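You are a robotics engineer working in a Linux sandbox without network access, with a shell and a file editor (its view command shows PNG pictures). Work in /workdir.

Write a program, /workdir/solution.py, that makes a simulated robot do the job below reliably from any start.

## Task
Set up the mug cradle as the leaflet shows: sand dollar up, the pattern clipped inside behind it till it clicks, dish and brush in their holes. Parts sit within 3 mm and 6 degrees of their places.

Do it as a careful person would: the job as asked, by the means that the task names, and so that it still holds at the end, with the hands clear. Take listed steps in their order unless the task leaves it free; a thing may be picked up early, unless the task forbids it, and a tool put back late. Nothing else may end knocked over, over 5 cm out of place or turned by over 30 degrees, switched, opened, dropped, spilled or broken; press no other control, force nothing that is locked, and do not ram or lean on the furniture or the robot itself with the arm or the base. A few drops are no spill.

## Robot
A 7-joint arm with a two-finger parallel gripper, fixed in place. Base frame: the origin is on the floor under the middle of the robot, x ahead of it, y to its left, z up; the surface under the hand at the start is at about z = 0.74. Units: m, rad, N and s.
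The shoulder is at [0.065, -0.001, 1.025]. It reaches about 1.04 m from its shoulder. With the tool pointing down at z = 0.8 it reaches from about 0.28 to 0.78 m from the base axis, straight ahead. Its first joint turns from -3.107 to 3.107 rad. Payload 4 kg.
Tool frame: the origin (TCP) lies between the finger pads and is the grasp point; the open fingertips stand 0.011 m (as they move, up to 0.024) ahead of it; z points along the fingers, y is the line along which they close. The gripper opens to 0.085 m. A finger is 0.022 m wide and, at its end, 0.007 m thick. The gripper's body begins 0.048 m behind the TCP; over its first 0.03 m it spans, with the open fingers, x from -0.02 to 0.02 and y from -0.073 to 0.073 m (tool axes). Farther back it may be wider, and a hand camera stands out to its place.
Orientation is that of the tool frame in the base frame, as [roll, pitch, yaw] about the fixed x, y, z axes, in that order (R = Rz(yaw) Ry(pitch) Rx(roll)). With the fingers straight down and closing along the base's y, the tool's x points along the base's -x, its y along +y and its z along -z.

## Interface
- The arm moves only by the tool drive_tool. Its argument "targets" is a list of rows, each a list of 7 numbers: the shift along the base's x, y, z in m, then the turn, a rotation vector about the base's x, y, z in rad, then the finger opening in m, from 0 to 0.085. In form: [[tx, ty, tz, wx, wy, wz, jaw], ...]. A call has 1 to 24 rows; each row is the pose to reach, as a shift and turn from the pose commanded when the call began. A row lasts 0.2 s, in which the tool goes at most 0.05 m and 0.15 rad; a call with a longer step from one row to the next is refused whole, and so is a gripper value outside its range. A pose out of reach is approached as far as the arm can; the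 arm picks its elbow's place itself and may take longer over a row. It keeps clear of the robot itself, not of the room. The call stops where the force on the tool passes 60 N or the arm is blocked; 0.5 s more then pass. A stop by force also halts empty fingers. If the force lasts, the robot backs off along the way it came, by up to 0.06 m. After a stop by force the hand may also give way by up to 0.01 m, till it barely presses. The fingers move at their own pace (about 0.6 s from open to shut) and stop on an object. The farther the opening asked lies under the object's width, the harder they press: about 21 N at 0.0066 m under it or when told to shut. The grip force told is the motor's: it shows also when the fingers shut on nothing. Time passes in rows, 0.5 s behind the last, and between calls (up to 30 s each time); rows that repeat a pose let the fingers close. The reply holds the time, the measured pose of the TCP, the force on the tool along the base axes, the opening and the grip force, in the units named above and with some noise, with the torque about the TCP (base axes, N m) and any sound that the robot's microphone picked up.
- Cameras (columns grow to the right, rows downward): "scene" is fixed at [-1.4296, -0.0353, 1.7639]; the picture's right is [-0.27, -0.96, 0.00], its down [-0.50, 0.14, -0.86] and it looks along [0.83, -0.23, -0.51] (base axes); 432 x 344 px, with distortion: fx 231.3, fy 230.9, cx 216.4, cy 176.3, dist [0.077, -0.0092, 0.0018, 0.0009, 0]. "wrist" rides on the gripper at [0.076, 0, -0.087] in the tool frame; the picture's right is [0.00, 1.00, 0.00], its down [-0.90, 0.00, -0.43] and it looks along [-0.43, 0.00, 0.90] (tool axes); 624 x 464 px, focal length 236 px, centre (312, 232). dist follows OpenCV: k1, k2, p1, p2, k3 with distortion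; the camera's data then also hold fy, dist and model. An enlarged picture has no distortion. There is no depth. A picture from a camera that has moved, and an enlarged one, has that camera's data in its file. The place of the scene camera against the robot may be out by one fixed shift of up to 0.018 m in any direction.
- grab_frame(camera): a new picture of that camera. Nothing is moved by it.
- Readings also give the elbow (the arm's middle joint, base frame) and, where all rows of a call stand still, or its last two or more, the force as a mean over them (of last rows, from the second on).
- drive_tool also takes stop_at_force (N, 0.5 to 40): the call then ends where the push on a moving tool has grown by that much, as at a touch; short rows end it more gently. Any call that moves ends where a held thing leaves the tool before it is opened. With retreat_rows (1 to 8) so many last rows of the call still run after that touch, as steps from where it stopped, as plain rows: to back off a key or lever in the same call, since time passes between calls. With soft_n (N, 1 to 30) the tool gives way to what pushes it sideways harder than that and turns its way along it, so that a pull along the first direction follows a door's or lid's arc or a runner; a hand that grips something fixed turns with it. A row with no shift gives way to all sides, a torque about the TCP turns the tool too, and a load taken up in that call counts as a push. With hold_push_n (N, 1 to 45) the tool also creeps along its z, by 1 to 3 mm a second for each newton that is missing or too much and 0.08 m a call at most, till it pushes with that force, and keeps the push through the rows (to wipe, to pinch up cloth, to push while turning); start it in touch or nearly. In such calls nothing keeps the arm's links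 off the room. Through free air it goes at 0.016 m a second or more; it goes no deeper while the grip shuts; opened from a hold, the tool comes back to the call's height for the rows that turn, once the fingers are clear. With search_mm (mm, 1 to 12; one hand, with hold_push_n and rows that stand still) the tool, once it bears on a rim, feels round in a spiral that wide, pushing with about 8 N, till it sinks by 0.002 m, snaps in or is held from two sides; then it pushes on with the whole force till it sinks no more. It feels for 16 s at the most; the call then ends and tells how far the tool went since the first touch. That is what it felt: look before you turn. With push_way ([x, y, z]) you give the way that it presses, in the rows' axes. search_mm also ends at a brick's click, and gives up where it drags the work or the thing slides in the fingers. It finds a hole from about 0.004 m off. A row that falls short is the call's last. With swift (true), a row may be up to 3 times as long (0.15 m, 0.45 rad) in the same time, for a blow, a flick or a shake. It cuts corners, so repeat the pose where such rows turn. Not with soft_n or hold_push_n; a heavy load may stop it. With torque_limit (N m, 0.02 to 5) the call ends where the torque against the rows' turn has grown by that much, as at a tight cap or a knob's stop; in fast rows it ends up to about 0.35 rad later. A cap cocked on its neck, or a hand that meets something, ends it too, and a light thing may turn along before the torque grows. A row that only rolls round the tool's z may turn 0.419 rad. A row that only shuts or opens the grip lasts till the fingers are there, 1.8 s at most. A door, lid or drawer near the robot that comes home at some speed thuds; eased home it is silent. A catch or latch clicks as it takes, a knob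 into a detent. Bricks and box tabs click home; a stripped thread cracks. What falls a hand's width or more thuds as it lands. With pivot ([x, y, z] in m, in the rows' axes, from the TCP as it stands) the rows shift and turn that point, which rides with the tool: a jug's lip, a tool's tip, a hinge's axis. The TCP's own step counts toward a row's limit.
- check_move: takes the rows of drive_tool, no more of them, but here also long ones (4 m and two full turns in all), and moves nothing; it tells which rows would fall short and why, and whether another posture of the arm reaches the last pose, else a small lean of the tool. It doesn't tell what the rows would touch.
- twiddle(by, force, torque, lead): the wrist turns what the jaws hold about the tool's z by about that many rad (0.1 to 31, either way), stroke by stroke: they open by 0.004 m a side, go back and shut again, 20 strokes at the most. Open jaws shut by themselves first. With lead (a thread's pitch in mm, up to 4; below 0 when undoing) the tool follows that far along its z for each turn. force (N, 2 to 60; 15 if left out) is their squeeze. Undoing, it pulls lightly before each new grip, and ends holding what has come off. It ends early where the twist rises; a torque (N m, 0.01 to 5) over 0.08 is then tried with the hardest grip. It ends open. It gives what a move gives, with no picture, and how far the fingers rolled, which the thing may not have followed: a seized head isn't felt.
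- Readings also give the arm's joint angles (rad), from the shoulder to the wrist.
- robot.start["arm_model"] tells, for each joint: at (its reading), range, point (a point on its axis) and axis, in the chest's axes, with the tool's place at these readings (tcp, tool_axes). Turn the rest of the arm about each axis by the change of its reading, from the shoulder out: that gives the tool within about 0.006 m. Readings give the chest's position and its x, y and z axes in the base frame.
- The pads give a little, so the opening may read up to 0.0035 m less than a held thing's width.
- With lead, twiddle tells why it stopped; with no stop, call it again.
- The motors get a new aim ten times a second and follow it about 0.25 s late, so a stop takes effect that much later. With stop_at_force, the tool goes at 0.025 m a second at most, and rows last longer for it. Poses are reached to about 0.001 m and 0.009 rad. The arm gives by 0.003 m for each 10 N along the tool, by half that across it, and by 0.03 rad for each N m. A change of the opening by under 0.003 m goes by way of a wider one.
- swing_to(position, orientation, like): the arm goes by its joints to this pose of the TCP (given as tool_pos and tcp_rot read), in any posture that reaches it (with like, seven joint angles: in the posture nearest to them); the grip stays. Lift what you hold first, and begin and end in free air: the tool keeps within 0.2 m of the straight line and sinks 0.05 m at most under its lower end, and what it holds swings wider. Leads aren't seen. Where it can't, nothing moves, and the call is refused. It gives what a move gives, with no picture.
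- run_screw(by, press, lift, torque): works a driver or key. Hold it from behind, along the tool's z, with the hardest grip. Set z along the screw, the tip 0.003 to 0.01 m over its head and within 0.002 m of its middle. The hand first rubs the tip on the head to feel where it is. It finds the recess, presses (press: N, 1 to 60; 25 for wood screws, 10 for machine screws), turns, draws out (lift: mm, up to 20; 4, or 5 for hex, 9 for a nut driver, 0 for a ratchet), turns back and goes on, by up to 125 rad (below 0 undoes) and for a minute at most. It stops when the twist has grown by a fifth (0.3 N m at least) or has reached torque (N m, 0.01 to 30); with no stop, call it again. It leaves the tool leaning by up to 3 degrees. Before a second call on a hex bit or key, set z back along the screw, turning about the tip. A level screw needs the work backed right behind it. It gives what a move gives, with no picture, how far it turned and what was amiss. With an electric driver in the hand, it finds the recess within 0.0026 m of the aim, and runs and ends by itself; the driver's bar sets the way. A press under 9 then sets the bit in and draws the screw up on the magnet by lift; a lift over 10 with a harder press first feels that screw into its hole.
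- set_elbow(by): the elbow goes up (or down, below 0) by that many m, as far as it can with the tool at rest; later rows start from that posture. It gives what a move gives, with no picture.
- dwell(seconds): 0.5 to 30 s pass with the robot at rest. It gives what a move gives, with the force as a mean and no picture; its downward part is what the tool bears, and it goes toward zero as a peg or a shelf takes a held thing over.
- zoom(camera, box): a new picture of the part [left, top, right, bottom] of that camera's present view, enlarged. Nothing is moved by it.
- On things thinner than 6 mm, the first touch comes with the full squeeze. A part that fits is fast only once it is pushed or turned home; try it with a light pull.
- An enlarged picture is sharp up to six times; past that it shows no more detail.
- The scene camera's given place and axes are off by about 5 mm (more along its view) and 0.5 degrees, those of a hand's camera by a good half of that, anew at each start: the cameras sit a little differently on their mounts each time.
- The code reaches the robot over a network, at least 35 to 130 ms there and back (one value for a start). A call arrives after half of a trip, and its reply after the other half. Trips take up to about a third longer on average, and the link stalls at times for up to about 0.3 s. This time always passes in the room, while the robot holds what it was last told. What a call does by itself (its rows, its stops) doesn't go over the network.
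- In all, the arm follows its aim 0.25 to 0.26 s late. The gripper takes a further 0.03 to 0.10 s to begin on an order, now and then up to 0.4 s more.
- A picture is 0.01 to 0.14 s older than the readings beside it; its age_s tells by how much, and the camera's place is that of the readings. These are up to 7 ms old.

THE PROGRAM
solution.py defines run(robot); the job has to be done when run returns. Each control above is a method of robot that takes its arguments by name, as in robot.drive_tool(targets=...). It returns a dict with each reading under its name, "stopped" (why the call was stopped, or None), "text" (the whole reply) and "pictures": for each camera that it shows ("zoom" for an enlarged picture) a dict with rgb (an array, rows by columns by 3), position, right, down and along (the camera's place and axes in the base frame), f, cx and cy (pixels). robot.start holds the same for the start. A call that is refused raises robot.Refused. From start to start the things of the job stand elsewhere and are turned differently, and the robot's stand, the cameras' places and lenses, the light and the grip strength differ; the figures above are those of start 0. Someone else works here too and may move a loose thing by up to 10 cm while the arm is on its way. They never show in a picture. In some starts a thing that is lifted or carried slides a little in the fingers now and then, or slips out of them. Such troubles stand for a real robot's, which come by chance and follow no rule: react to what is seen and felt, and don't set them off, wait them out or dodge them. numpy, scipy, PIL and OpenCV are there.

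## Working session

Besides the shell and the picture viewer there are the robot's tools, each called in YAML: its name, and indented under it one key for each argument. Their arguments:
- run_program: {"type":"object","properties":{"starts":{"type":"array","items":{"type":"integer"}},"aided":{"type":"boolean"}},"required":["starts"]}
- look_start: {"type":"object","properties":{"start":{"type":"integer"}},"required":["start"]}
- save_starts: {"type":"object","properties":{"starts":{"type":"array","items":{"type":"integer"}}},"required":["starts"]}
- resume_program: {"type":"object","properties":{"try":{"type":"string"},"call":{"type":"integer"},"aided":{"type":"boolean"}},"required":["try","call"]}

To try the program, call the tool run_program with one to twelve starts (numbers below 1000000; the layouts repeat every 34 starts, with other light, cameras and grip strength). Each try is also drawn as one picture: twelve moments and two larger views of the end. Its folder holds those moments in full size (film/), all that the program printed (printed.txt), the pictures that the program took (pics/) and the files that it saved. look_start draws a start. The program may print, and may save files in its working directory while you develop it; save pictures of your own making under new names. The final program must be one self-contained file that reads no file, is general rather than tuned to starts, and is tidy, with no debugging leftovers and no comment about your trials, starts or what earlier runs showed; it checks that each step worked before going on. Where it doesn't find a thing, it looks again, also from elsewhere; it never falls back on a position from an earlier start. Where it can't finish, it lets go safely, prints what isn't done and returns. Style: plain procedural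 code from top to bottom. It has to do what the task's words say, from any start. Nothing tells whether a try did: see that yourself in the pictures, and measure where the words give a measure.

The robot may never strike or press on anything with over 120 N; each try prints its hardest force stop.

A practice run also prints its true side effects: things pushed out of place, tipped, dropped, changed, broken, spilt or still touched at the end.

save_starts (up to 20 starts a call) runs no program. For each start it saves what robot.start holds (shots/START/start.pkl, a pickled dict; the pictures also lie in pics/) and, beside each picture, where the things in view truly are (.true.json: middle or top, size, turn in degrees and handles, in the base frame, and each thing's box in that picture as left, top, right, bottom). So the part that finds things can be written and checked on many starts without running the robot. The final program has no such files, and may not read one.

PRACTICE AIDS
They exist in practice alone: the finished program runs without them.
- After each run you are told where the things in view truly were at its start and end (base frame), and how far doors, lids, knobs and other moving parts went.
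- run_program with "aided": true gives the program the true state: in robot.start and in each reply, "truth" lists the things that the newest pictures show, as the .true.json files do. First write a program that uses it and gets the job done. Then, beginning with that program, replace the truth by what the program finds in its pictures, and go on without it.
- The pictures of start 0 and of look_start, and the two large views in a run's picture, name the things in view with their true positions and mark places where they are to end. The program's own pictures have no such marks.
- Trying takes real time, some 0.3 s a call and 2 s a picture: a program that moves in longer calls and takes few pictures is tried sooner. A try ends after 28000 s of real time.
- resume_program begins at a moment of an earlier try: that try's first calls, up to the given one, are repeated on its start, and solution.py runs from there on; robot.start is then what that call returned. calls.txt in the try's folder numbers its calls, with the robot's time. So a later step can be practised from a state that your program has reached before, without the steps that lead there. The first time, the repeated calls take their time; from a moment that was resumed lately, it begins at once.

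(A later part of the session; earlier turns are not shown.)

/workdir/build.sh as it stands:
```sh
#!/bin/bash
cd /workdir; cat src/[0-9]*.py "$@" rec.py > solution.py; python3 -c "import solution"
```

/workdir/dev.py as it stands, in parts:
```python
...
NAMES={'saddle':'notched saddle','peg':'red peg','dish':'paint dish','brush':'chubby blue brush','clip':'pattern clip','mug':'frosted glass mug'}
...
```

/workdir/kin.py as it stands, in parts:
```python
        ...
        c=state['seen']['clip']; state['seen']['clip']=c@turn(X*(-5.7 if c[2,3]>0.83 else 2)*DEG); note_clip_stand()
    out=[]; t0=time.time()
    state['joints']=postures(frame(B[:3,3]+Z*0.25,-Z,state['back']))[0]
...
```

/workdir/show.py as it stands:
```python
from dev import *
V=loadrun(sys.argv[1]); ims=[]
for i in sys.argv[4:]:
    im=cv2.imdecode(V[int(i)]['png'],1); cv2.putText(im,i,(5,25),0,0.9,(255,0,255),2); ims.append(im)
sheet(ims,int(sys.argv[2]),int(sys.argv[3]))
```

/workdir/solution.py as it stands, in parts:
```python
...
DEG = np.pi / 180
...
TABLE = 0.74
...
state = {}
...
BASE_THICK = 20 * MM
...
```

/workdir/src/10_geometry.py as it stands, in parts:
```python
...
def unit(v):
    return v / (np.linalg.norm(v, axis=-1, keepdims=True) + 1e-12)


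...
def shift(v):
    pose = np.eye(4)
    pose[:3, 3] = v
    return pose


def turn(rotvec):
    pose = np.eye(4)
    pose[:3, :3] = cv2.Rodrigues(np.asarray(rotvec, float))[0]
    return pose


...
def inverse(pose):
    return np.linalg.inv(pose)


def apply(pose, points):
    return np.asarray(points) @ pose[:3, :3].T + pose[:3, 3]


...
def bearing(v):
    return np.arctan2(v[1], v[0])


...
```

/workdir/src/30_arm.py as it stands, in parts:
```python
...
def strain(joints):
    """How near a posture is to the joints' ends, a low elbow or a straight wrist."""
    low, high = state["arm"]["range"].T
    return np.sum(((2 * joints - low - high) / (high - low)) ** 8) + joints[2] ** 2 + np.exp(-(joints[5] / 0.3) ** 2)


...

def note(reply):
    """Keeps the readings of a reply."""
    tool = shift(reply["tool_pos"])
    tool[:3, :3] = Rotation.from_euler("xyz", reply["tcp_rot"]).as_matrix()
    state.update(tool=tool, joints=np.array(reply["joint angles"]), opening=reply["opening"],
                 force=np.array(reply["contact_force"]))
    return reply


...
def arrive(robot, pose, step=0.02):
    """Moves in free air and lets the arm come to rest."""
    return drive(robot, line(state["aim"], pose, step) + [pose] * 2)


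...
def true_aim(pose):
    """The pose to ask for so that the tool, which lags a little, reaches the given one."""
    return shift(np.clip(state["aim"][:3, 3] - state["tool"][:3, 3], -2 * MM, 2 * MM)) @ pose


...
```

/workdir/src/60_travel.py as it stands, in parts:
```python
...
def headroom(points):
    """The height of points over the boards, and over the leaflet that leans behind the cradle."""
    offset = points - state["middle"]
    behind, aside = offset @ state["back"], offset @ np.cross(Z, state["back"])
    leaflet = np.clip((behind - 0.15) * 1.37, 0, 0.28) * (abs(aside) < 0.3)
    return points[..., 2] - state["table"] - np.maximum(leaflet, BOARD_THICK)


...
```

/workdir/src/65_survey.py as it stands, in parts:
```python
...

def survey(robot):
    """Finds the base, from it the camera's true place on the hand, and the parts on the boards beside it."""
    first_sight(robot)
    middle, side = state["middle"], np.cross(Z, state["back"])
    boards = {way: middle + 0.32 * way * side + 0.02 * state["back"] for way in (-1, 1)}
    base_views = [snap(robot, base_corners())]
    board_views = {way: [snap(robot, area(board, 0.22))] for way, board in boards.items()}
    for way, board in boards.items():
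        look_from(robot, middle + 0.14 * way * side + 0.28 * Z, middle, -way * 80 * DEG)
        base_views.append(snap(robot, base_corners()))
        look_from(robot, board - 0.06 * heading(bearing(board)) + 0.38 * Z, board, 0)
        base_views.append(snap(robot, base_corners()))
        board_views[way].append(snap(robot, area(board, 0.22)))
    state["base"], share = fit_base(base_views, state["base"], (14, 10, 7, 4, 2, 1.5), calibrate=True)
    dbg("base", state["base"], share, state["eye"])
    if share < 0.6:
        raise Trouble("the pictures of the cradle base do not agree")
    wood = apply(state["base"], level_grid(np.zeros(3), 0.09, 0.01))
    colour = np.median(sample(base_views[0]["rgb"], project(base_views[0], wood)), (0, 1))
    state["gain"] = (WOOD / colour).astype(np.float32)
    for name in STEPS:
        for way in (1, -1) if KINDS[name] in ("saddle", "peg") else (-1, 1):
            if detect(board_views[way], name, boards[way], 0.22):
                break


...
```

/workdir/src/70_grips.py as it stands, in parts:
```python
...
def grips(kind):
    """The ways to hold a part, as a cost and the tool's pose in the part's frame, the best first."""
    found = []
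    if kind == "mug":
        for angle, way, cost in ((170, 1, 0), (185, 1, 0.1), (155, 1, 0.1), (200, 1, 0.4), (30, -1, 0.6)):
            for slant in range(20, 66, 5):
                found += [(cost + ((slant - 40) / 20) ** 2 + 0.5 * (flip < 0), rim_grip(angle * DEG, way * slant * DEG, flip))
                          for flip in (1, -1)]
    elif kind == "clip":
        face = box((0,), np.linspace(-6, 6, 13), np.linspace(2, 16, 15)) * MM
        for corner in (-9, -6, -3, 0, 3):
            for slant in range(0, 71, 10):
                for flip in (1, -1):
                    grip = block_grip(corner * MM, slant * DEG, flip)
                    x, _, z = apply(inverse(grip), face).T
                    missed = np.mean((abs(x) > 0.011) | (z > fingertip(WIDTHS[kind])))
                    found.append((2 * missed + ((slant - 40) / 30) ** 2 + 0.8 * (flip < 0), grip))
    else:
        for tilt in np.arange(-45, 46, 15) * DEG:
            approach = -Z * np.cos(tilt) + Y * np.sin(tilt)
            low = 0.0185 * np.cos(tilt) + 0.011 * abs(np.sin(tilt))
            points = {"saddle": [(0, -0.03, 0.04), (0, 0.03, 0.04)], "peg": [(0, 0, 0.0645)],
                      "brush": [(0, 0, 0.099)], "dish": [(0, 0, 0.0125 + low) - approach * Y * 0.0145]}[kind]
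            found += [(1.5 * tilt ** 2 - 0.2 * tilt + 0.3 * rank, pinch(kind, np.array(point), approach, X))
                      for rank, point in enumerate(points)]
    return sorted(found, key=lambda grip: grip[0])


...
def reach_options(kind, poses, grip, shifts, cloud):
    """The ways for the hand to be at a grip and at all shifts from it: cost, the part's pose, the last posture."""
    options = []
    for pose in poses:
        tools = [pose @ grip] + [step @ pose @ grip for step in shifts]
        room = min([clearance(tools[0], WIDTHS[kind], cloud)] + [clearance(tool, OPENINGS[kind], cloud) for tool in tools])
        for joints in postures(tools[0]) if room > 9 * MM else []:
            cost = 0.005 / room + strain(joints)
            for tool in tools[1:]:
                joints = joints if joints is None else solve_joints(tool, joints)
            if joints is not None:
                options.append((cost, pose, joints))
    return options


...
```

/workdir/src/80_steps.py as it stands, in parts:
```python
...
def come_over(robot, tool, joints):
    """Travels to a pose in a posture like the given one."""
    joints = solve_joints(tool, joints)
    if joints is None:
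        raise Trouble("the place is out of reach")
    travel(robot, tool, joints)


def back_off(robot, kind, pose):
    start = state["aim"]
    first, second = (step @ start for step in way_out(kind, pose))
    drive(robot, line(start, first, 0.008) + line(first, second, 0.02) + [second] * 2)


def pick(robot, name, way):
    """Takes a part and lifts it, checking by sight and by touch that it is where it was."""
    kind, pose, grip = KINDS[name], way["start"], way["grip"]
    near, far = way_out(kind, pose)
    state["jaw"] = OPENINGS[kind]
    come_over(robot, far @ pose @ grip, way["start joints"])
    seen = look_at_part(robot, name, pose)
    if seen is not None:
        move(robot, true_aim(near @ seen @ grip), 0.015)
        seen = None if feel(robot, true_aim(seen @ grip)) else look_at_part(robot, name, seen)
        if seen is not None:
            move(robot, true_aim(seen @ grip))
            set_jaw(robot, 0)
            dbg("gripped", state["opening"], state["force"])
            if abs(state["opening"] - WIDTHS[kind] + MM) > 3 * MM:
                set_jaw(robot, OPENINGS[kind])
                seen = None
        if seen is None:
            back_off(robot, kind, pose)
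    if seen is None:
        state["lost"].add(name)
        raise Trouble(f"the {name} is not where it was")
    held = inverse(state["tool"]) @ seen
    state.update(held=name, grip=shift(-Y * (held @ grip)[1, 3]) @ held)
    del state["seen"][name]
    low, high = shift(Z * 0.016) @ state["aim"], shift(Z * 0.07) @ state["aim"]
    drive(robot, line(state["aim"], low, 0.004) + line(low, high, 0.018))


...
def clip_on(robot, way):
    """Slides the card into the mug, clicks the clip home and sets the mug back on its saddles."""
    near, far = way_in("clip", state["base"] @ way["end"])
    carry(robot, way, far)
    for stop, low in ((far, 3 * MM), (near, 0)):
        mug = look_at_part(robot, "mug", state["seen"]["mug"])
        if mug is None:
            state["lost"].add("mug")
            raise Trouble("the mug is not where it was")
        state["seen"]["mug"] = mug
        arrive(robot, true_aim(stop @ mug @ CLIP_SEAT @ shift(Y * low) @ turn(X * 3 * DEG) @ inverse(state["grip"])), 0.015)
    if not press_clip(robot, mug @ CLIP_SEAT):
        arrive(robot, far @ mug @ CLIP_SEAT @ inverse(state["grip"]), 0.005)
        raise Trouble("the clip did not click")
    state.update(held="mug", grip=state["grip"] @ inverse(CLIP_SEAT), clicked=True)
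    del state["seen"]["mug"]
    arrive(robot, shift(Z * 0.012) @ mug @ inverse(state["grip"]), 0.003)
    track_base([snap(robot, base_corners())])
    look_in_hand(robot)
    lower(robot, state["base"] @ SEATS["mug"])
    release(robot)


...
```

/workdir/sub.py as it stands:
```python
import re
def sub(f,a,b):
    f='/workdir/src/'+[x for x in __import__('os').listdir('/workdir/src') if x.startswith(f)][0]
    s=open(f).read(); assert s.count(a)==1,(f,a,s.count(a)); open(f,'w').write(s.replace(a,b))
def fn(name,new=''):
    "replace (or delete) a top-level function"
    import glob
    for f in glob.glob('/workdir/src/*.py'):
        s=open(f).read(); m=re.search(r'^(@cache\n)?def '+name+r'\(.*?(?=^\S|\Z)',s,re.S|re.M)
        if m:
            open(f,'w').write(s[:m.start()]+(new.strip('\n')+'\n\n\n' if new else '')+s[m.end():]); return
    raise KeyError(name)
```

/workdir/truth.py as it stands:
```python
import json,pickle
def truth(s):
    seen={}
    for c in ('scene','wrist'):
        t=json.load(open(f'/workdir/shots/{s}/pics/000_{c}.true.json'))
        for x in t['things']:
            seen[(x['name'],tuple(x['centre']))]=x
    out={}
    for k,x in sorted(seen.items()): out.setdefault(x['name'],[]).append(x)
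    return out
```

```bash
cd /workdir && cat > t2.py <<'E'
from dev import *
for s in range(34):
    t=truth(s); m=np.array(t['cradle base'][0]['centre'])
    a=np.mean([x['centre'] for k in ('saddle','peg') for x in t.get(NAMES[k],[])],0); b=np.mean([x['centre'] for k in ('mug','clip','dish','brush') for x in t.get(NAMES[k],[])],0)
    side=unit((a-b)*[1,1,0]); back=np.cross(side,Z); mid=(a+b)/2
    o=f"{s} base {(m-mid)@back:.2f},{(m-mid)@side:.2f}"
    for x in t.get('leaflet',[]):
        c=np.array(x['centre'])-mid; o+=f" LEAF {c@back:.2f},{c@side:.2f} y{(x['yaw']-np.degrees(bearing(back))+90+180)%360-180:.0f}"
    print(o,end=' | ')
E
python3 t2.py; echo; grep -n "dwell" runs/008*/log.txt | cut -c1-200 | head; grep -c . runs/008*/log.txt; awk '{print $1,$2,$0}' runs/008*/log.txt | grep "o0.00" | cut -c1-170 | head -8
```

```text
0 base 0.04,-0.02 | 1 base 0.02,-0.02 LEAF 0.30,-0.03 y4 | 2 base -0.04,0.01 | 3 base -0.06,0.03 | 4 base 0.05,0.03 | 5 base 0.03,0.01 LEAF 0.30,0.01 y1 | 6 base 0.04,0.02 | 7 base -0.06,0.02 | 8 base 0.01,-0.00 | 9 base 0.00,-0.00 | 10 base 0.01,-0.00 LEAF 0.31,-0.04 y-3 | 11 base -0.02,0.01 | 12 base 0.05,0.00 | 13 base -0.05,0.02 LEAF 0.30,0.02 y5 | 14 base 0.04,0.00 | 15 base 0.02,0.02 | 16 base -0.01,0.01 LEAF 0.29,-0.02 y6 | 17 base 0.03,0.03 | 18 base 0.03,0.01 LEAF 0.34,0.02 y-10 | 19 base 0.01,-0.00 | 20 base 0.03,-0.03 | 21 base 0.01,0.00 | 22 base 0.01,-0.01 | 23 base 0.03,0.01 | 24 base -0.02,0.00 | 25 base 0.03,0.02 | 26 base -0.02,0.02 | 27 base 0.03,-0.03 LEAF 0.31,-0.02 y3 | 28 base 0.01,-0.04 | 29 base 0.02,0.01 LEAF 0.33,0.02 y-3 | 30 base 0.02,0.01 | 31 base -0.08,0.00 | 32 base 0.02,0.01 | 33 base 0.06,-0.01 | 
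6:6 dwell 0 {'seconds': 0.5} t134.6 p[0.4742, -0.2546, 0.8515] F[-0.3, 1.5, -0.1] M[0.02, -0.01, 0.0] o0.006 g25.8 q[-1.3  0.7 -0.5  2.1 -1.1  0.4  2.1]  ['mean force: [-0.21, 1.16, 0.16]'] <module>/r
9:9 dwell 0 {'seconds': 0.5} t137.4 p[0.4745, -0.2551, 0.8714] F[0.5, -0.4, -3.0] M[-0.18, -0.05, -0.02] o0.006 g25.2 q[-1.3  0.6 -0.4  2.  -1.   0.5  2. ]  ['mean force: [0.24, -0.18, -3.34]'] <modul
13:13 dwell 0 {'seconds': 0.5} t145.4 p[0.4031, 0.0615, 0.9272] F[-0.3, -0.5, -3.7] M[-0.15, 0.17, -0.02] o0.006 g25.7 q[-0.4  0.5 -0.   2.  -0.7  1.2 -0.9]  ['mean force: [0.24, -0.11, -3.16]'] <modu
17:17 dwell 0 {'seconds': 0.5} t150.4 p[0.4057, 0.0607, 0.8563] F[0.6, 0.6, -0.9] M[-0.1, 0.07, 0.0] o0.006 g25.3 q[-0.4  0.6 -0.   2.  -0.8  1.  -0.7]  ['mean force: [-0.17, 0.19, -1.9]'] <module>/ru
20:20 dwell 0 {'seconds': 0.5} t152.8 p[0.4058, 0.0607, 0.8562] F[-0.4, -0.3, 0.1] M[0.0, 0.04, 0.01] o0.0147 g0.1 q[-0.4  0.6 -0.   2.  -0.8  1.  -0.7]  ['mean force: [0.0, -0.06, -0.17]'] <module>/r
50
5 drive 5 drive 2  t133.5 p[0.4742, -0.2545, 0.8515] F[0.1, 0.3, -0.1] M[-0.04, -0.02, 0.03] o0.006 g24.7 q[-1.3  0.7 -0.5  2.1 -1.1  0.4  2.1]  ['mean force: [-0.15, 0.8
6 dwell 6 dwell 0 {'seconds': 0.5} t134.6 p[0.4742, -0.2546, 0.8515] F[-0.3, 1.5, -0.1] M[0.02, -0.01, 0.0] o0.006 g25.8 q[-1.3  0.7 -0.5  2.1 -1.1  0.4  2.1]  ['mean for
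8 drive 8 drive 5  t136.3 p[0.4747, -0.2555, 0.8718] F[-0.9, -0.3, -3.1] M[-0.19, -0.02, -0.05] o0.006 g25.1 q[-1.3  0.6 -0.4  2.  -1.   0.5  2. ]  ["joints allow a turn 
9 dwell 9 dwell 0 {'seconds': 0.5} t137.4 p[0.4745, -0.2551, 0.8714] F[0.5, -0.4, -3.0] M[-0.18, -0.05, -0.02] o0.006 g25.2 q[-1.3  0.6 -0.4  2.  -1.   0.5  2. ]  ['mean 
11 drive 11 drive 3  t138.8 p[0.4738, -0.2546, 0.9511] F[0.2, 0.8, -4.1] M[-0.23, 0.02, 0.04] o0.006 g25.6 q[-1.2  0.4 -0.3  2.  -0.9  0.7  1.7]  ["joints allow a turn ab
12 drive 12 drive 24  t144.3 p[0.4032, 0.0614, 0.9271] F[-0.7, -0.1, -3.3] M[-0.11, 0.19, -0.02] o0.006 g25.2 q[-0.4  0.5 -0.   2.  -0.7  1.2 -0.9]  ["joints allow a turn
13 dwell 13 dwell 0 {'seconds': 0.5} t145.4 p[0.4031, 0.0615, 0.9272] F[-0.3, -0.5, -3.7] M[-0.15, 0.17, -0.02] o0.006 g25.7 q[-0.4  0.5 -0.   2.  -0.7  1.2 -0.9]  ['mean
15 drive 15 drive 3  t146.8 p[0.4056, 0.0592, 0.8691] F[0.3, -0.7, -2.1] M[-0.16, 0.19, -0.05] o0.006 g25.2 q[-0.4  0.6 -0.   2.  -0.8  1.1 -0.8]  ["joints allow a turn a
```

```bash
cd /workdir && python3 - <<'E'
from sub import *
sub('30','''def note(reply):''','''def eased(tool):
    """The pose, leaned about its TCP as far as is needed to keep the elbow bent."""
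    axis = unit(np.cross(Z, tool[:3, :3].T @ (tool[:3, 3] - state["shoulder"])))
    for _ in range(25):
        if np.linalg.norm(apply(tool, -0.31 * Z) - state["shoulder"]) > 0.724:
            tool = tool @ turn(axis * DEG)
    return tool


def note(reply):''')
sub('70','[step @ pose @ grip for step in shifts]','[eased(step @ pose @ grip) for step in shifts]')
sub('70','''            cost = 0.005 / room + strain(joints)
''','''            cost = 0.005 / room + strain(joints) + (0.3 / joints[3]) ** 6
''')
sub('70','range(20, 66, 5)','range(20, 71, 5)')
sub('70','range(0, 71, 10)','(0, 10, 20, 30, 40, 50, 55, 60, 64, 68, 72, 76)')
sub('80','(step @ start for step in','(eased(step @ start) for step in')
sub('80','''    """Travels to a pose in a posture like the given one."""
''','''    """Travels to a pose in a posture like the given one."""
    tool = eased(tool)
''')
sub('80','true_aim(near @ seen @ grip)','true_aim(eased(near @ seen @ grip))')
sub('80','''shift(Z * 0.07) @ state["aim"]''','''eased(shift(Z * 0.07) @ state["aim"])''')
sub('80','''true_aim(stop @ mug @ CLIP_SEAT @ shift(Y * low) @ turn(X * 3 * DEG) @ inverse(state["grip"]))''','''true_aim(eased(stop @ mug @ CLIP_SEAT @ shift(Y * low) @ turn(X * 3 * DEG) @ inverse(state["grip"])))''')
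sub('80','''arrive(robot, far @ mug @ CLIP_SEAT @ inverse(state["grip"]), 0.005)''','''arrive(robot, eased(far @ mug @ CLIP_SEAT @ inverse(state["grip"])), 0.005)''')
sub('65','''def survey(robot):''','''def note_row():
    """The row of boards tells where the leaflet leans."""
    ends = [[state["seen"][name][:3, 3] for name in names if name in state["seen"]] for names in (STEPS[:4], STEPS[4:])]
    if all(ends):
        first, second = (np.mean(end, 0) for end in ends)
        back = unit(np.cross(first - second, Z))
        state.update(middle=np.r_[(first + second)[:2] / 2, TABLE + BASE_THICK], back=back * np.sign(back @ state["back"]))


def survey(robot):''')
sub('65','''0.22):
                break
''','''0.22):
                break
    note_row()
''')
sub('60','(behind - 0.15) * 1.37, 0, 0.28) * (abs(aside) < 0.3)','(behind - 0.16) * 1.37, 0, 0.28) * (abs(aside) < 0.28)')
E
sed -i 's/    out=\[\]; t0=time.time()/    note_row(); out=[]; t0=time.time()/' kin.py; python3 kin.py 7 11 20 27 28 22 26; ./build.sh
```

```text
7 1.7/15    2.1/-30   0.5/0     0.7/0     1.8/35    4.2/10    1.2/-15   0.4/0     5s
11 1.5/15    1.6/15    0.6/0     0.8/15    4.9/55F   4.6/64F   1.0/0     0.4/0     7s
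20 1.7/-30   1.5/-15   0.5/0     0.8/15    5.8/60(q4 0.4) XXX       1.0/0     0.5/15    7s
27 1.4/-15   1.3/-15   ?         ?         XXX       4.1/64(q4 0.4) 1.0/0     0.5/0     4s
28 1.4/15    1.6/-15   0.5/0     0.7/15    2.9/60    XXX       1.0/0     0.4/0     7s
22 1.8/15(q4 0.4) 1.7/15    0.5/0     0.7/15    1.3/35    2.0/30    1.0/0     0.4/0     5s
26 1.9/15(q4 0.4) 1.6/15    0.5/0     0.9/15    2.5/40    4.2/64F   0.9/0     0.5/0     7s
```

run_program:
  starts: [6]
  aided: true

```text
start 6: the program ran to its end; ended at 269 s after 193 calls; force stops 0; side effects: cradle pattern is still touched; picture: runs/017_start6/film.png
truly, at the start (base frame, m): cradle base middle [0.387, 0.416, 0.75], turned -45.0 degrees; notched saddle middle [0.111, 0.666, 0.779], turned -52.0 degrees; red peg middle [0.147, 0.522, 0.787], turned -52.0 degrees; notched saddle middle [0.148, 0.619, 0.779], turned -52.0 degrees; red peg middle [0.242, 0.596, 0.787], turned -52.0 degrees; frosted glass mug middle [0.549, 0.231, 0.805], turned -25.0 degrees; paint dish middle [0.51, 0.124, 0.77], turned -45.0 degrees; chubby blue brush middle [0.577, 0.063, 0.821], turned -45.0 degrees; pattern clip middle [0.703, 0.209, 0.816], turned -45.0 degrees; mug board middle [0.574, 0.187, 0.789], turned -45.0 degrees; cradle parts board middle [0.154, 0.611, 0.749], turned -52.0 degrees
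truly, at the end (base frame, m): cradle base middle [0.387, 0.416, 0.75], turned -45.0 degrees; notched saddle middle [0.379, 0.407, 0.783], turned -45.0 degrees; red peg middle [0.43, 0.482, 0.791], turned -57.0 degrees; notched saddle middle [0.342, 0.444, 0.783], turned -45.0 degrees; frosted glass mug middle [0.37, 0.444, 0.837], turned -137.0 degrees; paint dish middle [0.51, 0.124, 0.77], turned -45.0 degrees; chubby blue brush middle [0.577, 0.063, 0.821], turned -45.0 degrees; pattern clip middle [0.421, 0.358, 0.902], turned -136.0 degrees; mug board middle [0.574, 0.187, 0.789], turned -45.0 degrees; leaflet middle [0.581, 0.633, 0.873], turned -57.0 degrees; cradle parts board middle [0.154, 0.611, 0.749], turned -52.0 degrees
```

```bash
cd /workdir; grep -v "travel" runs/017*/dbg.txt | sed 's/  */ /g' | cut -c1-220
```

```text
[c3 v1] first sight 0.6205 [384.9 414.8 760. ] [ 0. 0. -45.] 0.8697
[c18 v10] base [387.8 415.7 760. ] [ 0. -0. -45.1] 0.9883 [ 76.9 2.8 -80.4] [-25.3 0. 90.2]
[c18 v10] detect rear saddle 0.8745 [148.6 618.8 744.7] [ 0.4 -0. 128. ] 0.9873
[c18 v10] detect rear saddle 0.8011 [111.8 665.8 745. ] [ 0.7 0.1 128.3] 0.9876
[c18 v10] detect front saddle 0.8011 [111.8 665.8 745. ] [ 0.7 0.1 128.3] 0.9876
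[c18 v10] detect front saddle 0.7641 [111.8 665.9 744.9] [ 0.7 0.1 128.3] 0.9907
[c18 v10] detect foot peg 0.8826 [242.7 596.6 744.7] [-0.1 -0.3 0. ] 1
[c18 v10] detect foot peg 0.7897 [146.4 524.6 744.9] [1.1 0.7 0. ] 1
[c18 v10] detect handle peg 0.8086 [146.3 524.7 744.8] [1.1 0.7 0. ] 1
[c18 v10] detect handle peg 0.7897 [146.4 524.6 744.9] [1.1 0.7 0. ] 1
[c18 v10] detect mug 0.8308 [567.3 222.4 758.3] [ 0. 0. 154.] 0.9412
[c18 v10] detect clip 0.8505 [701. 207.4 839.1] [ -5.4 -0.5 -44.2] 0.7557
[c18 v10] detect clip 0.6076 [711.3 209.9 818.2] [ 2.9 0.8 132.8] 0.422
[c18 v10] detect dish 0.7569 [509.8 123.8 758.4] [-0. -0. 0.] 0.9792
[c18 v10] detect dish 0.5477 [509.9 123.7 758. ] [-0. -0. 0.] 0.9792
[c18 v10] detect brush 0.3751 [577.7 60.7 743.8] [-0.8 -0.2 0. ] 0.8658
[c18 v10] detect brush 0.36 [576.8 62.2 762. ] [1.1 0.7 0. ] 0.3738
[c18 v10] PLAN rear saddle 1.261 [ 0. -28.6 45.3] [180. 15. 90.] [ 1.37 1.03 0. 0.8 -0.17 1.51 -0.68] [ 0.98 0.8 0. 1.28 -0.05 1.32 -0.18]
[c20 v11] look at rear saddle [ 0.1 -0.4 -0. ] [-0. -0. 0.1] 0.7215
[c23 v12] look at rear saddle [-0.4 -0.1 -0. ] [-0. -0. 0.1] 0.8684
[c25 v12] gripped 0.0122 [-0.4 0.7 0.5]
[c28 v13] track base [-0.2 0.3 -0. ] [-0. -0. 0.1] 0.9949
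[c29 v14] in hand [ 0.3 -0. 1.3] [-0.1 0.7 -0.1] 0.9524
[c31 v15] track base [-0.1 0.1 -0. ] [-0. -0. -0.2] 0.8916
[c32 v16] in hand [ 0.1 -0. -0.1] [ 0. 0.1 -0. ] 0.7784
[c34 v16] lower [ 0. -0. 0.] 6.854 [ 0.9 -0.5 0.3]
[c37 v16] lower [-0.78 -0.78 0. ] -1.451 [0.1 0.3 1.2]
[c40 v17] look at rear saddle [ 0.3 -0.4 -0. ] [ 0. -0. 0.1] 0.8848
[c40 v17] PLAN front saddle 1.706 [ 0. 28.6 45.3] [-180. -15. 90.] [ 1.54 0.95 -0. 0.98 0.22 1.07 -0.97] [ 0.91 0.59 -0.01 1.72 0.07 0.58 -0.19]
[c42 v18] look at front saddle [0. 0.2 0. ] [-0. 0. -0.8] 0.5781
[c45 v19] look at front saddle [-0.3 -0.9 -0. ] [ 0. -0. 0.5] 0.6236
[c47 v19] gripped 0.0119 [-0.7 0.2 0.6]
[c50 v20] track base [ 0.2 -0.1 -0. ] [-0. 0. 0.1] 1
[c51 v21] in hand [-1.5 -0. 1.2] [ 0. 1.2 -0.1] 0.94
[c53 v22] track base [-0.2 0.2 0. ] [-0. 0. 0.] 1
[c54 v23] in hand [1.4 0. 0. ] [-0.1 4.5 0.1] 0.3729
[c56 v23] lower [ 0. -0. 0.] 6.734 [ 0.1 -1. 1.1]
[c59 v23] lower [-0.78 -0.77 0. ] 6.623 [-0.7 -1.4 -0.6]
[c62 v23] lower [0.78 0.77 0. ] 7.476 [0.2 1. 1.4]
[c65 v23] lower [ 0.77 -0.78 0. ] 7.864 [-0.2 -0.9 0.3]
[c68 v23] lower [-0.77 0.78 0. ] 6.947 [-0.5 -0.3 -0.6]
[c71 v23] lower [-1.56 -1.55 0. ] 5.246 [ 0.8 0.5 -0.5]
[c74 v23] lower [1.56 1.55 0. ] 7.776 [-1.5 0.4 1. ]
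[c77 v23] lower [-0.01 -1.56 0. ] -2.224 [-0.8 0.2 0.8]
[c80 v24] look at front saddle [-0.2 -0.7 0. ] [-0. -0. -0.4] 0.7333
[c80 v24] PLAN foot peg 0.4936 [ 0. 0. 70.] [180. 0. 90.] [ 1.28 0.88 -0. 1. 0.01 1.26 -0.06] [ 1.07 0.67 -0. 1.41 0. 1.06 -0.29]
[c83 v25] look at foot peg [-0.3 -0.4 0. ] [-0. 0. -0.] 0.9901
[c86 v26] look at foot peg [-0.2 -0.5 0. ] [-0. 0. -0.] 0.9717
[c88 v26] gripped 0.0154 [ 0.3 0.2 -0.5]
[c91 v27] track base [ 0. -0.2 0. ] [-0. -0. 0.] 0.943
[c92 v28] in hand [-0.9 -0. 0.7] [-0. -0.1 0. ] 0.8833
[c94 v29] track base [ 0.3 -0. 0. ] [-0. -0. 0.] 0.9408
[c95 v30] in hand [-0.7 -0. 0.5] [-0. 0.8 0. ] 0.9667
[c97 v30] lower [ 0. -0. 0.] 6.508 [ 0.1 -0.5 0.7]
[c100 v30] lower [-0.77 -0.78 0. ] -2.607 [ 0. -0.1 0.2]
[c103 v31] look at foot peg [ 0.2 1. -0. ] [-0. 0. -0.] 1
[c103 v31] PLAN handle peg 0.4972 [ 0. 0. 70.] [180. 0. 90.] [ 1.39 0.66 0. 1.46 -0.02 1. -0.51] [ 0.91 0.84 -0. 1.08 0. 1.22 -0.13]
[c105 v32] look at handle peg [0.1 0.2 0. ] [ 0. -0. -0.] 0.534
[c108 v33] look at handle peg [ 0.4 -1.2 0. ] [ 0. -0. 0.] 0.4528
[c110 v33] gripped 0.0155 [ 0.4 -1.5 0. ]
[c113 v34] track base [-0.4 0.4 -0. ] [-0. -0. -0.] 0.9918
[c114 v35] in hand [ 0.9 0. -0.6] [-0.2 -0.9 -0. ] 0.7833
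[c116 v36] track base [ 0.4 -0.1 0. ] [ 0. -0. -0.] 0.91
[c117 v37] in hand [-0.6 -0. 0.5] [0.1 0.6 0. ] 0.7833
[c119 v37] lower [ 0. -0. 0.] 7.31 [-0.6 -0.2 0.1]
[c122 v37] lower [-0.77 -0.78 0. ] -1.789 [1. 0.4 0.8]
[c125 v38] look at handle peg [-0.2 0.4 0. ] [-0. -0. -0.] 0.9892
[c131 v41] detect mug 0.8971 [567.7 222.6 757.4] [ -0.1 0.1 154.5] 0.9806
[c131 v41] PLAN mug 1.134 [-52.7 13.1 91.6] [-173.9 -34.8 -103.5] [ 0.08 0.57 0.03 1.72 -0.89 0.7 1.52] [ 0.43 0.7 0. 1.62 -0.78 1.32 -0.99]
[c133 v42] look at mug [ 0.1 -0.5 -0. ] [-0. -0. -0.] 0.9881
[c136 v43] look at mug [ 0.1 -0.1 0. ] [-0. -0. -0.] 0.8415
[c138 v43] gripped 0.0063 [-0.7 0.6 -0.1]
[c142 v44] track base [ 0.4 -1.1 -0. ] [-0. -0. 0.1] 0.9286
[c143 v45] in hand [1.5 0. 1.1] [ 0. -2. 0.1] 0.8824
[c145 v46] track base [0.4 0.4 0. ] [-0. 0. -0.1] 0.9744
[c146 v47] in hand [0.1 0. 0.3] [ 0.1 -0.6 0.1] 0.8088
[c148 v47] lower [-0. 0. 0.] 0.02729 [ 1.7 1.7 -1.9]
[c156 v50] track base [-0.6 -0. -0. ] [0. 0. 0.] 0.9293
[c156 v50] inspect rear saddle [-0.5 1.1 -0.8] [ 0.7 0.1 -0.3] 0.9815
[c156 v50] inspect front saddle [-0.1 0.4 -3.1] [ 0.3 -0.8 1.5] 1
[c156 v50] inspect foot peg [ 2.5 2.7 -3.7] [ 1.2 -1. -0.1] 1
[c156 v50] inspect handle peg [ 0.6 -0.3 -1.8] [ 0.9 -0.5 0.2] 0.8409
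[c156 v50] inspect mug [ 1.8 -1.3 0.6] [-1. -2.2 -0.7] 0.9886
[c162 v53] detect clip 0.8469 [701.9 207.9 837.8] [ -5.6 1.3 -44.9] 0.8279
[c162 v53] detect clip 0.5873 [701.8 208.3 817.5] [ 1.4 -1.6 -134.5] 0.263
[c162 v53] PLAN clip 2.118 [ 0. -5.5 28.8] [-180. -30. 90.] [ 0.2 0.72 0.01 1.25 -0.35 0.85 0.78] [ 0.26 0.88 0.01 1.32 -0.77 1.52 -0.8 ]
[c164 v54] look at clip [-0.3 -0.4 -0. ] [ 0. 0.1 -0.8] 0.7696
[c167 v55] look at clip [-0.3 0.4 0. ] [ 0. 0. -0.2] 0.5587
[c169 v55] gripped 0.0159 [0.2 0.2 0.7]
[c173 v56] track base [ 0.9 -0.4 -0. ] [-0. 0. 0.] 0.902
[c174 v57] in hand [0.4 0. 0.2] [-0. 0.5 0. ] 0.3448
[c175 v58] look at mug [-0.3 -0.1 0.6] [ 0. -0. -0.] 1
[c177 v59] look at mug [ 0.3 0. -0.3] [ 0. -0. -0.] 1
[c180 v59] press -2 0 [0.08 0.21 0.32] None
[c181 v59] press 0 1.5 [0.11 0.2 0.24] None
[c182 v59] press 2 3 [-0.3 0.5 0.03] None
[c183 v59] press 4 4.5 [-0.08 0.54 0.27] None
[c184 v59] press 6 6 [0.02 0.78 0.25] None
[c185 v59] press 8 7.5 [-0.01 0.59 0.35] None
[c186 v59] press 10 9 [-0.23 0.71 -0.1 ] None
[c187 v59] press 12 10.5 [-0.2 0.36 0.4 ] None
[c188 v59] press 14 12 [0.07 0.3 0.34] None
[c189 v59] press 16 13.5 [0.1 0.46 0.1 ] None
[c190 v59] press 18 15 [-0.05 -0.06 0.31] None
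[c191 v59] press 20 16.49 [-0.3 0.56 0.03] None
[c192 v59] press 22 17.99 [-0.02 0.28 0.11] None
[c193 v59] TROUBLE the clip did not click
```

View /workdir/runs/017_start6/film.png

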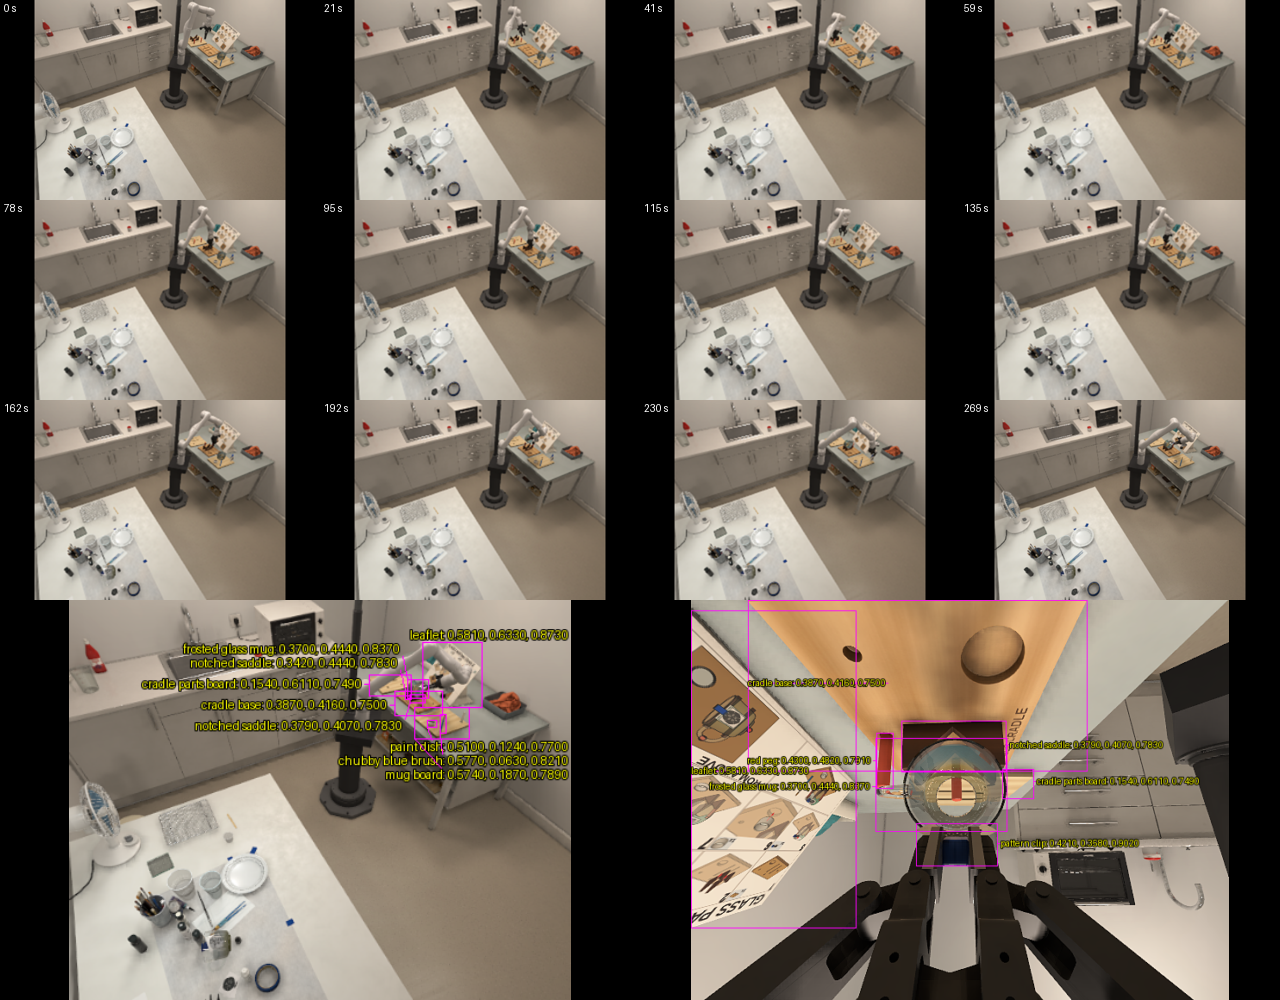

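```bash
cd /workdir && sed -n '30,37p;93,100p;171,184p' runs/017*/log.txt | sed 's/  */ /g' | cut -c1-260; python3 show.py 017 4 420 12 16 19 23 30 33 57 59
```

```text
30 drive 5 t48.8 p[0.323, 0.4241, 0.8131] F[-0.4, -0.3, -0.6] M[-0.03, -0.03, 0.0] o0.0122 g36.7 q[ 1. 0.9 0. 1.3 -0.1 1.2 -0.2] ['mean force: [0.09, 0.45, -0.99]'] install/place/arrive/drive
31 zoom 0 {'camera': 'wrist', 'box': [0, 0, 624, 464]} run/install/place/snap
32 zoom 0 {'camera': 'wrist', 'box': [0, 0, 624, 464]} install/place/look_in_hand/snap
33 drive 1 t49.8 p[0.3227, 0.4258, 0.8115] F[-0.8, 0.5, 0.2] M[-0.03, 0.01, 0.02] o0.0122 g36.3 q[ 1. 0.9 0. 1.3 -0.1 1.2 -0.2] insert/lower/move/drive
34 drive 10 {'stop_at_force': 4} t51.5 p[0.3229, 0.4258, 0.8038] F[0.9, -0.5, 0.3] M[0.02, -0.07, -0.07] o0.0122 g36.7 q[ 1. 0.9 0. 1.3 -0.1 1.2 -0.2] stopped in row 6: the force on the tool changed by as much as was asked; the commanded pose now lies on the r
35 drive 3 t52.6 p[0.3224, 0.4269, 0.8085] F[0.1, -0.4, -0.4] M[-0.03, 0.02, 0.0] o0.0122 g37.2 q[ 1. 0.9 0. 1.3 -0.1 1.2 -0.2] ['mean force: [-0.14, -0.43, -0.17]'] place/insert/arrive/drive
36 drive 1 t53.4 p[0.3233, 0.4244, 0.8114] F[-0.1, 0.2, 0.4] M[-0.06, 0.07, 0.01] o0.0122 g36.9 q[ 1. 0.9 0. 1.3 -0.1 1.2 -0.2] insert/lower/move/drive
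37 drive 10 {'stop_at_force': 4} t56.0 p[0.3228, 0.4249, 0.7958] F[0.1, 0.3, 1.2] M[0.11, -0.06, 0.0] o0.0122 g37.2 q[ 1. 0.9 0. 1.3 -0.1 1.2 -0.2] stopped in row 10: the force on the tool changed by as much as was asked; the commanded pose now lies on the row
93 drive 5 t127.6 p[0.3136, 0.4712, 0.8395] F[0.0, -0.8, 0.3] M[0.0, -0.03, 0.0] o0.0154 g36.4 q[ 1.1 0.7 0.1 1.5 -0.1 0.9 -0.2] ['mean force: [-0.12, 0.34, -0.28]'] install/place/arrive/drive
94 zoom 0 {'camera': 'wrist', 'box': [157, 0, 624, 348]} run/install/place/snap
95 zoom 0 {'camera': 'wrist', 'box': [158, 197, 450, 414]} install/place/look_in_hand/snap
96 drive 2 t128.8 p[0.3157, 0.4733, 0.8349] F[0.0, 0.0, 0.7] M[0.02, 0.01, -0.02] o0.0154 g36.8 q[ 1.1 0.8 0.1 1.5 -0.1 0.9 -0.2] insert/lower/move/drive
97 drive 10 {'stop_at_force': 4} t130.6 p[0.315, 0.4744, 0.8281] F[0.1, -0.5, 0.7] M[0.01, -0.01, 0.0] o0.0154 g37.1 q[ 1.1 0.8 0.1 1.5 -0.1 0.9 -0.2] stopped in row 6: the force on the tool changed by as much as was asked; the commanded pose now lies on the r
98 drive 3 t131.8 p[0.316, 0.4738, 0.8331] F[0.2, 1.0, -0.4] M[0.04, 0.03, 0.02] o0.0154 g36.5 q[ 1.1 0.8 0.1 1.4 -0.1 0.9 -0.2] ['mean force: [0.1, 0.09, 0.11]'] place/insert/arrive/drive
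99 drive 1 t132.6 p[0.3146, 0.473, 0.8351] F[-0.2, 0.0, 0.0] M[-0.03, 0.0, -0.03] o0.0154 g37.3 q[ 1.1 0.8 0.1 1.5 -0.1 0.9 -0.2] insert/lower/move/drive
100 drive 10 {'stop_at_force': 4} t135.4 p[0.3145, 0.4724, 0.819] F[0.0, -0.1, 0.2] M[0.02, 0.03, 0.0] o0.0154 g37.0 q[ 1.1 0.8 0.1 1.5 -0.1 0.9 -0.2] stopped in row 10: the force on the tool changed by as much as was asked; the commanded pose now lies on the 
171 drive 24 t239.8 p[0.4531, 0.3253, 0.9287] F[0.0, -0.4, 0.2] M[-0.04, 0.0, 0.02] o0.0159 g36.6 q[ 0.2 0.9 -0.1 1.3 -0.7 1.5 -0.9] carry/come_over/travel/drive
172 drive 3 t240.9 p[0.4528, 0.3255, 0.9183] F[-0.3, 0.0, -1.0] M[-0.01, -0.03, 0.0] o0.0159 g36.9 q[ 0.2 0.9 -0.1 1.3 -0.7 1.5 -0.9] ['mean force: [0.05, 0.51, -0.04]'] carry/come_over/travel/drive
173 zoom 0 {'camera': 'wrist', 'box': [0, 0, 543, 404]} install/clip_on/carry/snap
174 zoom 0 {'camera': 'wrist', 'box': [198, 210, 414, 370]} clip_on/carry/look_in_hand/snap
175 zoom 0 {'camera': 'wrist', 'box': [167, 130, 406, 308]} install/clip_on/look_at_part/snap
176 drive 3 t242.5 p[0.4543, 0.3234, 0.9187] F[-1.3, -0.3, -0.2] M[-0.02, 0.01, 0.0] o0.0159 g36.3 q[ 0.2 0.9 -0.1 1.3 -0.7 1.5 -0.9] ['mean force: [0.08, -0.18, -0.09]'] install/clip_on/arrive/drive
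177 zoom 0 {'camera': 'wrist', 'box': [170, 139, 404, 313]} install/clip_on/look_at_part/snap
178 drive 7 t244.5 p[0.4116, 0.3702, 0.912] F[-0.4, 0.3, 0.6] M[-0.03, 0.01, 0.01] o0.0159 g36.9 q[ 0.3 0.8 -0.1 1.4 -0.7 1.3 -0.9] ['mean force: [-0.03, 0.07, -0.49]'] install/clip_on/arrive/drive
179 drive 5 t246.1 p[0.4029, 0.3791, 0.9094] F[0.2, 0.3, 1.7] M[0.0, 0.01, -0.04] o0.0159 g36.7 q[ 0.3 0.8 -0.1 1.4 -0.7 1.3 -0.9] clip_on/press_clip/move/drive
180 drive 4 t247.5 p[0.4022, 0.3794, 0.9078] F[-0.1, -0.6, 0.5] M[-0.01, 0.02, -0.01] o0.0159 g36.6 q[ 0.3 0.8 -0.1 1.4 -0.7 1.3 -0.9] ['mean force: [0.18, -0.31, -0.16]'] install/clip_on/press_clip/drive
181 drive 4 t248.8 p[0.4007, 0.3808, 0.906] F[-0.3, -0.9, 0.7] M[0.0, -0.01, 0.0] o0.0159 g36.8 q[ 0.3 0.8 -0.1 1.4 -0.7 1.3 -0.9] ['mean force: [0.1, -0.27, -0.16]'] install/clip_on/press_clip/drive
182 drive 4 t250.2 p[0.3997, 0.3818, 0.9046] F[-0.1, 0.2, -1.3] M[-0.03, -0.05, -0.01] o0.0159 g36.4 q[ 0.3 0.8 -0.1 1.4 -0.7 1.3 -0.9] ['mean force: [0.28, 0.13, -0.49]'] install/clip_on/press_clip/drive
183 drive 4 t251.6 p[0.3986, 0.383, 0.902] F[-0.2, -0.2, 0.1] M[-0.01, -0.04, -0.01] o0.0159 g36.8 q[ 0.3 0.8 -0.1 1.5 -0.7 1.3 -0.9] ['mean force: [0.29, -0.2, -0.5]'] install/clip_on/press_clip/drive
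184 drive 4 t252.9 p[0.3972, 0.3849, 0.9011] F[0.1, 0.2, -0.6] M[-0.04, -0.06, -0.02] o0.0159 g36.6 q[ 0.3 0.8 -0.1 1.5 -0.7 1.3 -0.9] ['mean force: [0.23, -0.28, -0.74]'] install/clip_on/press_clip/drive
```

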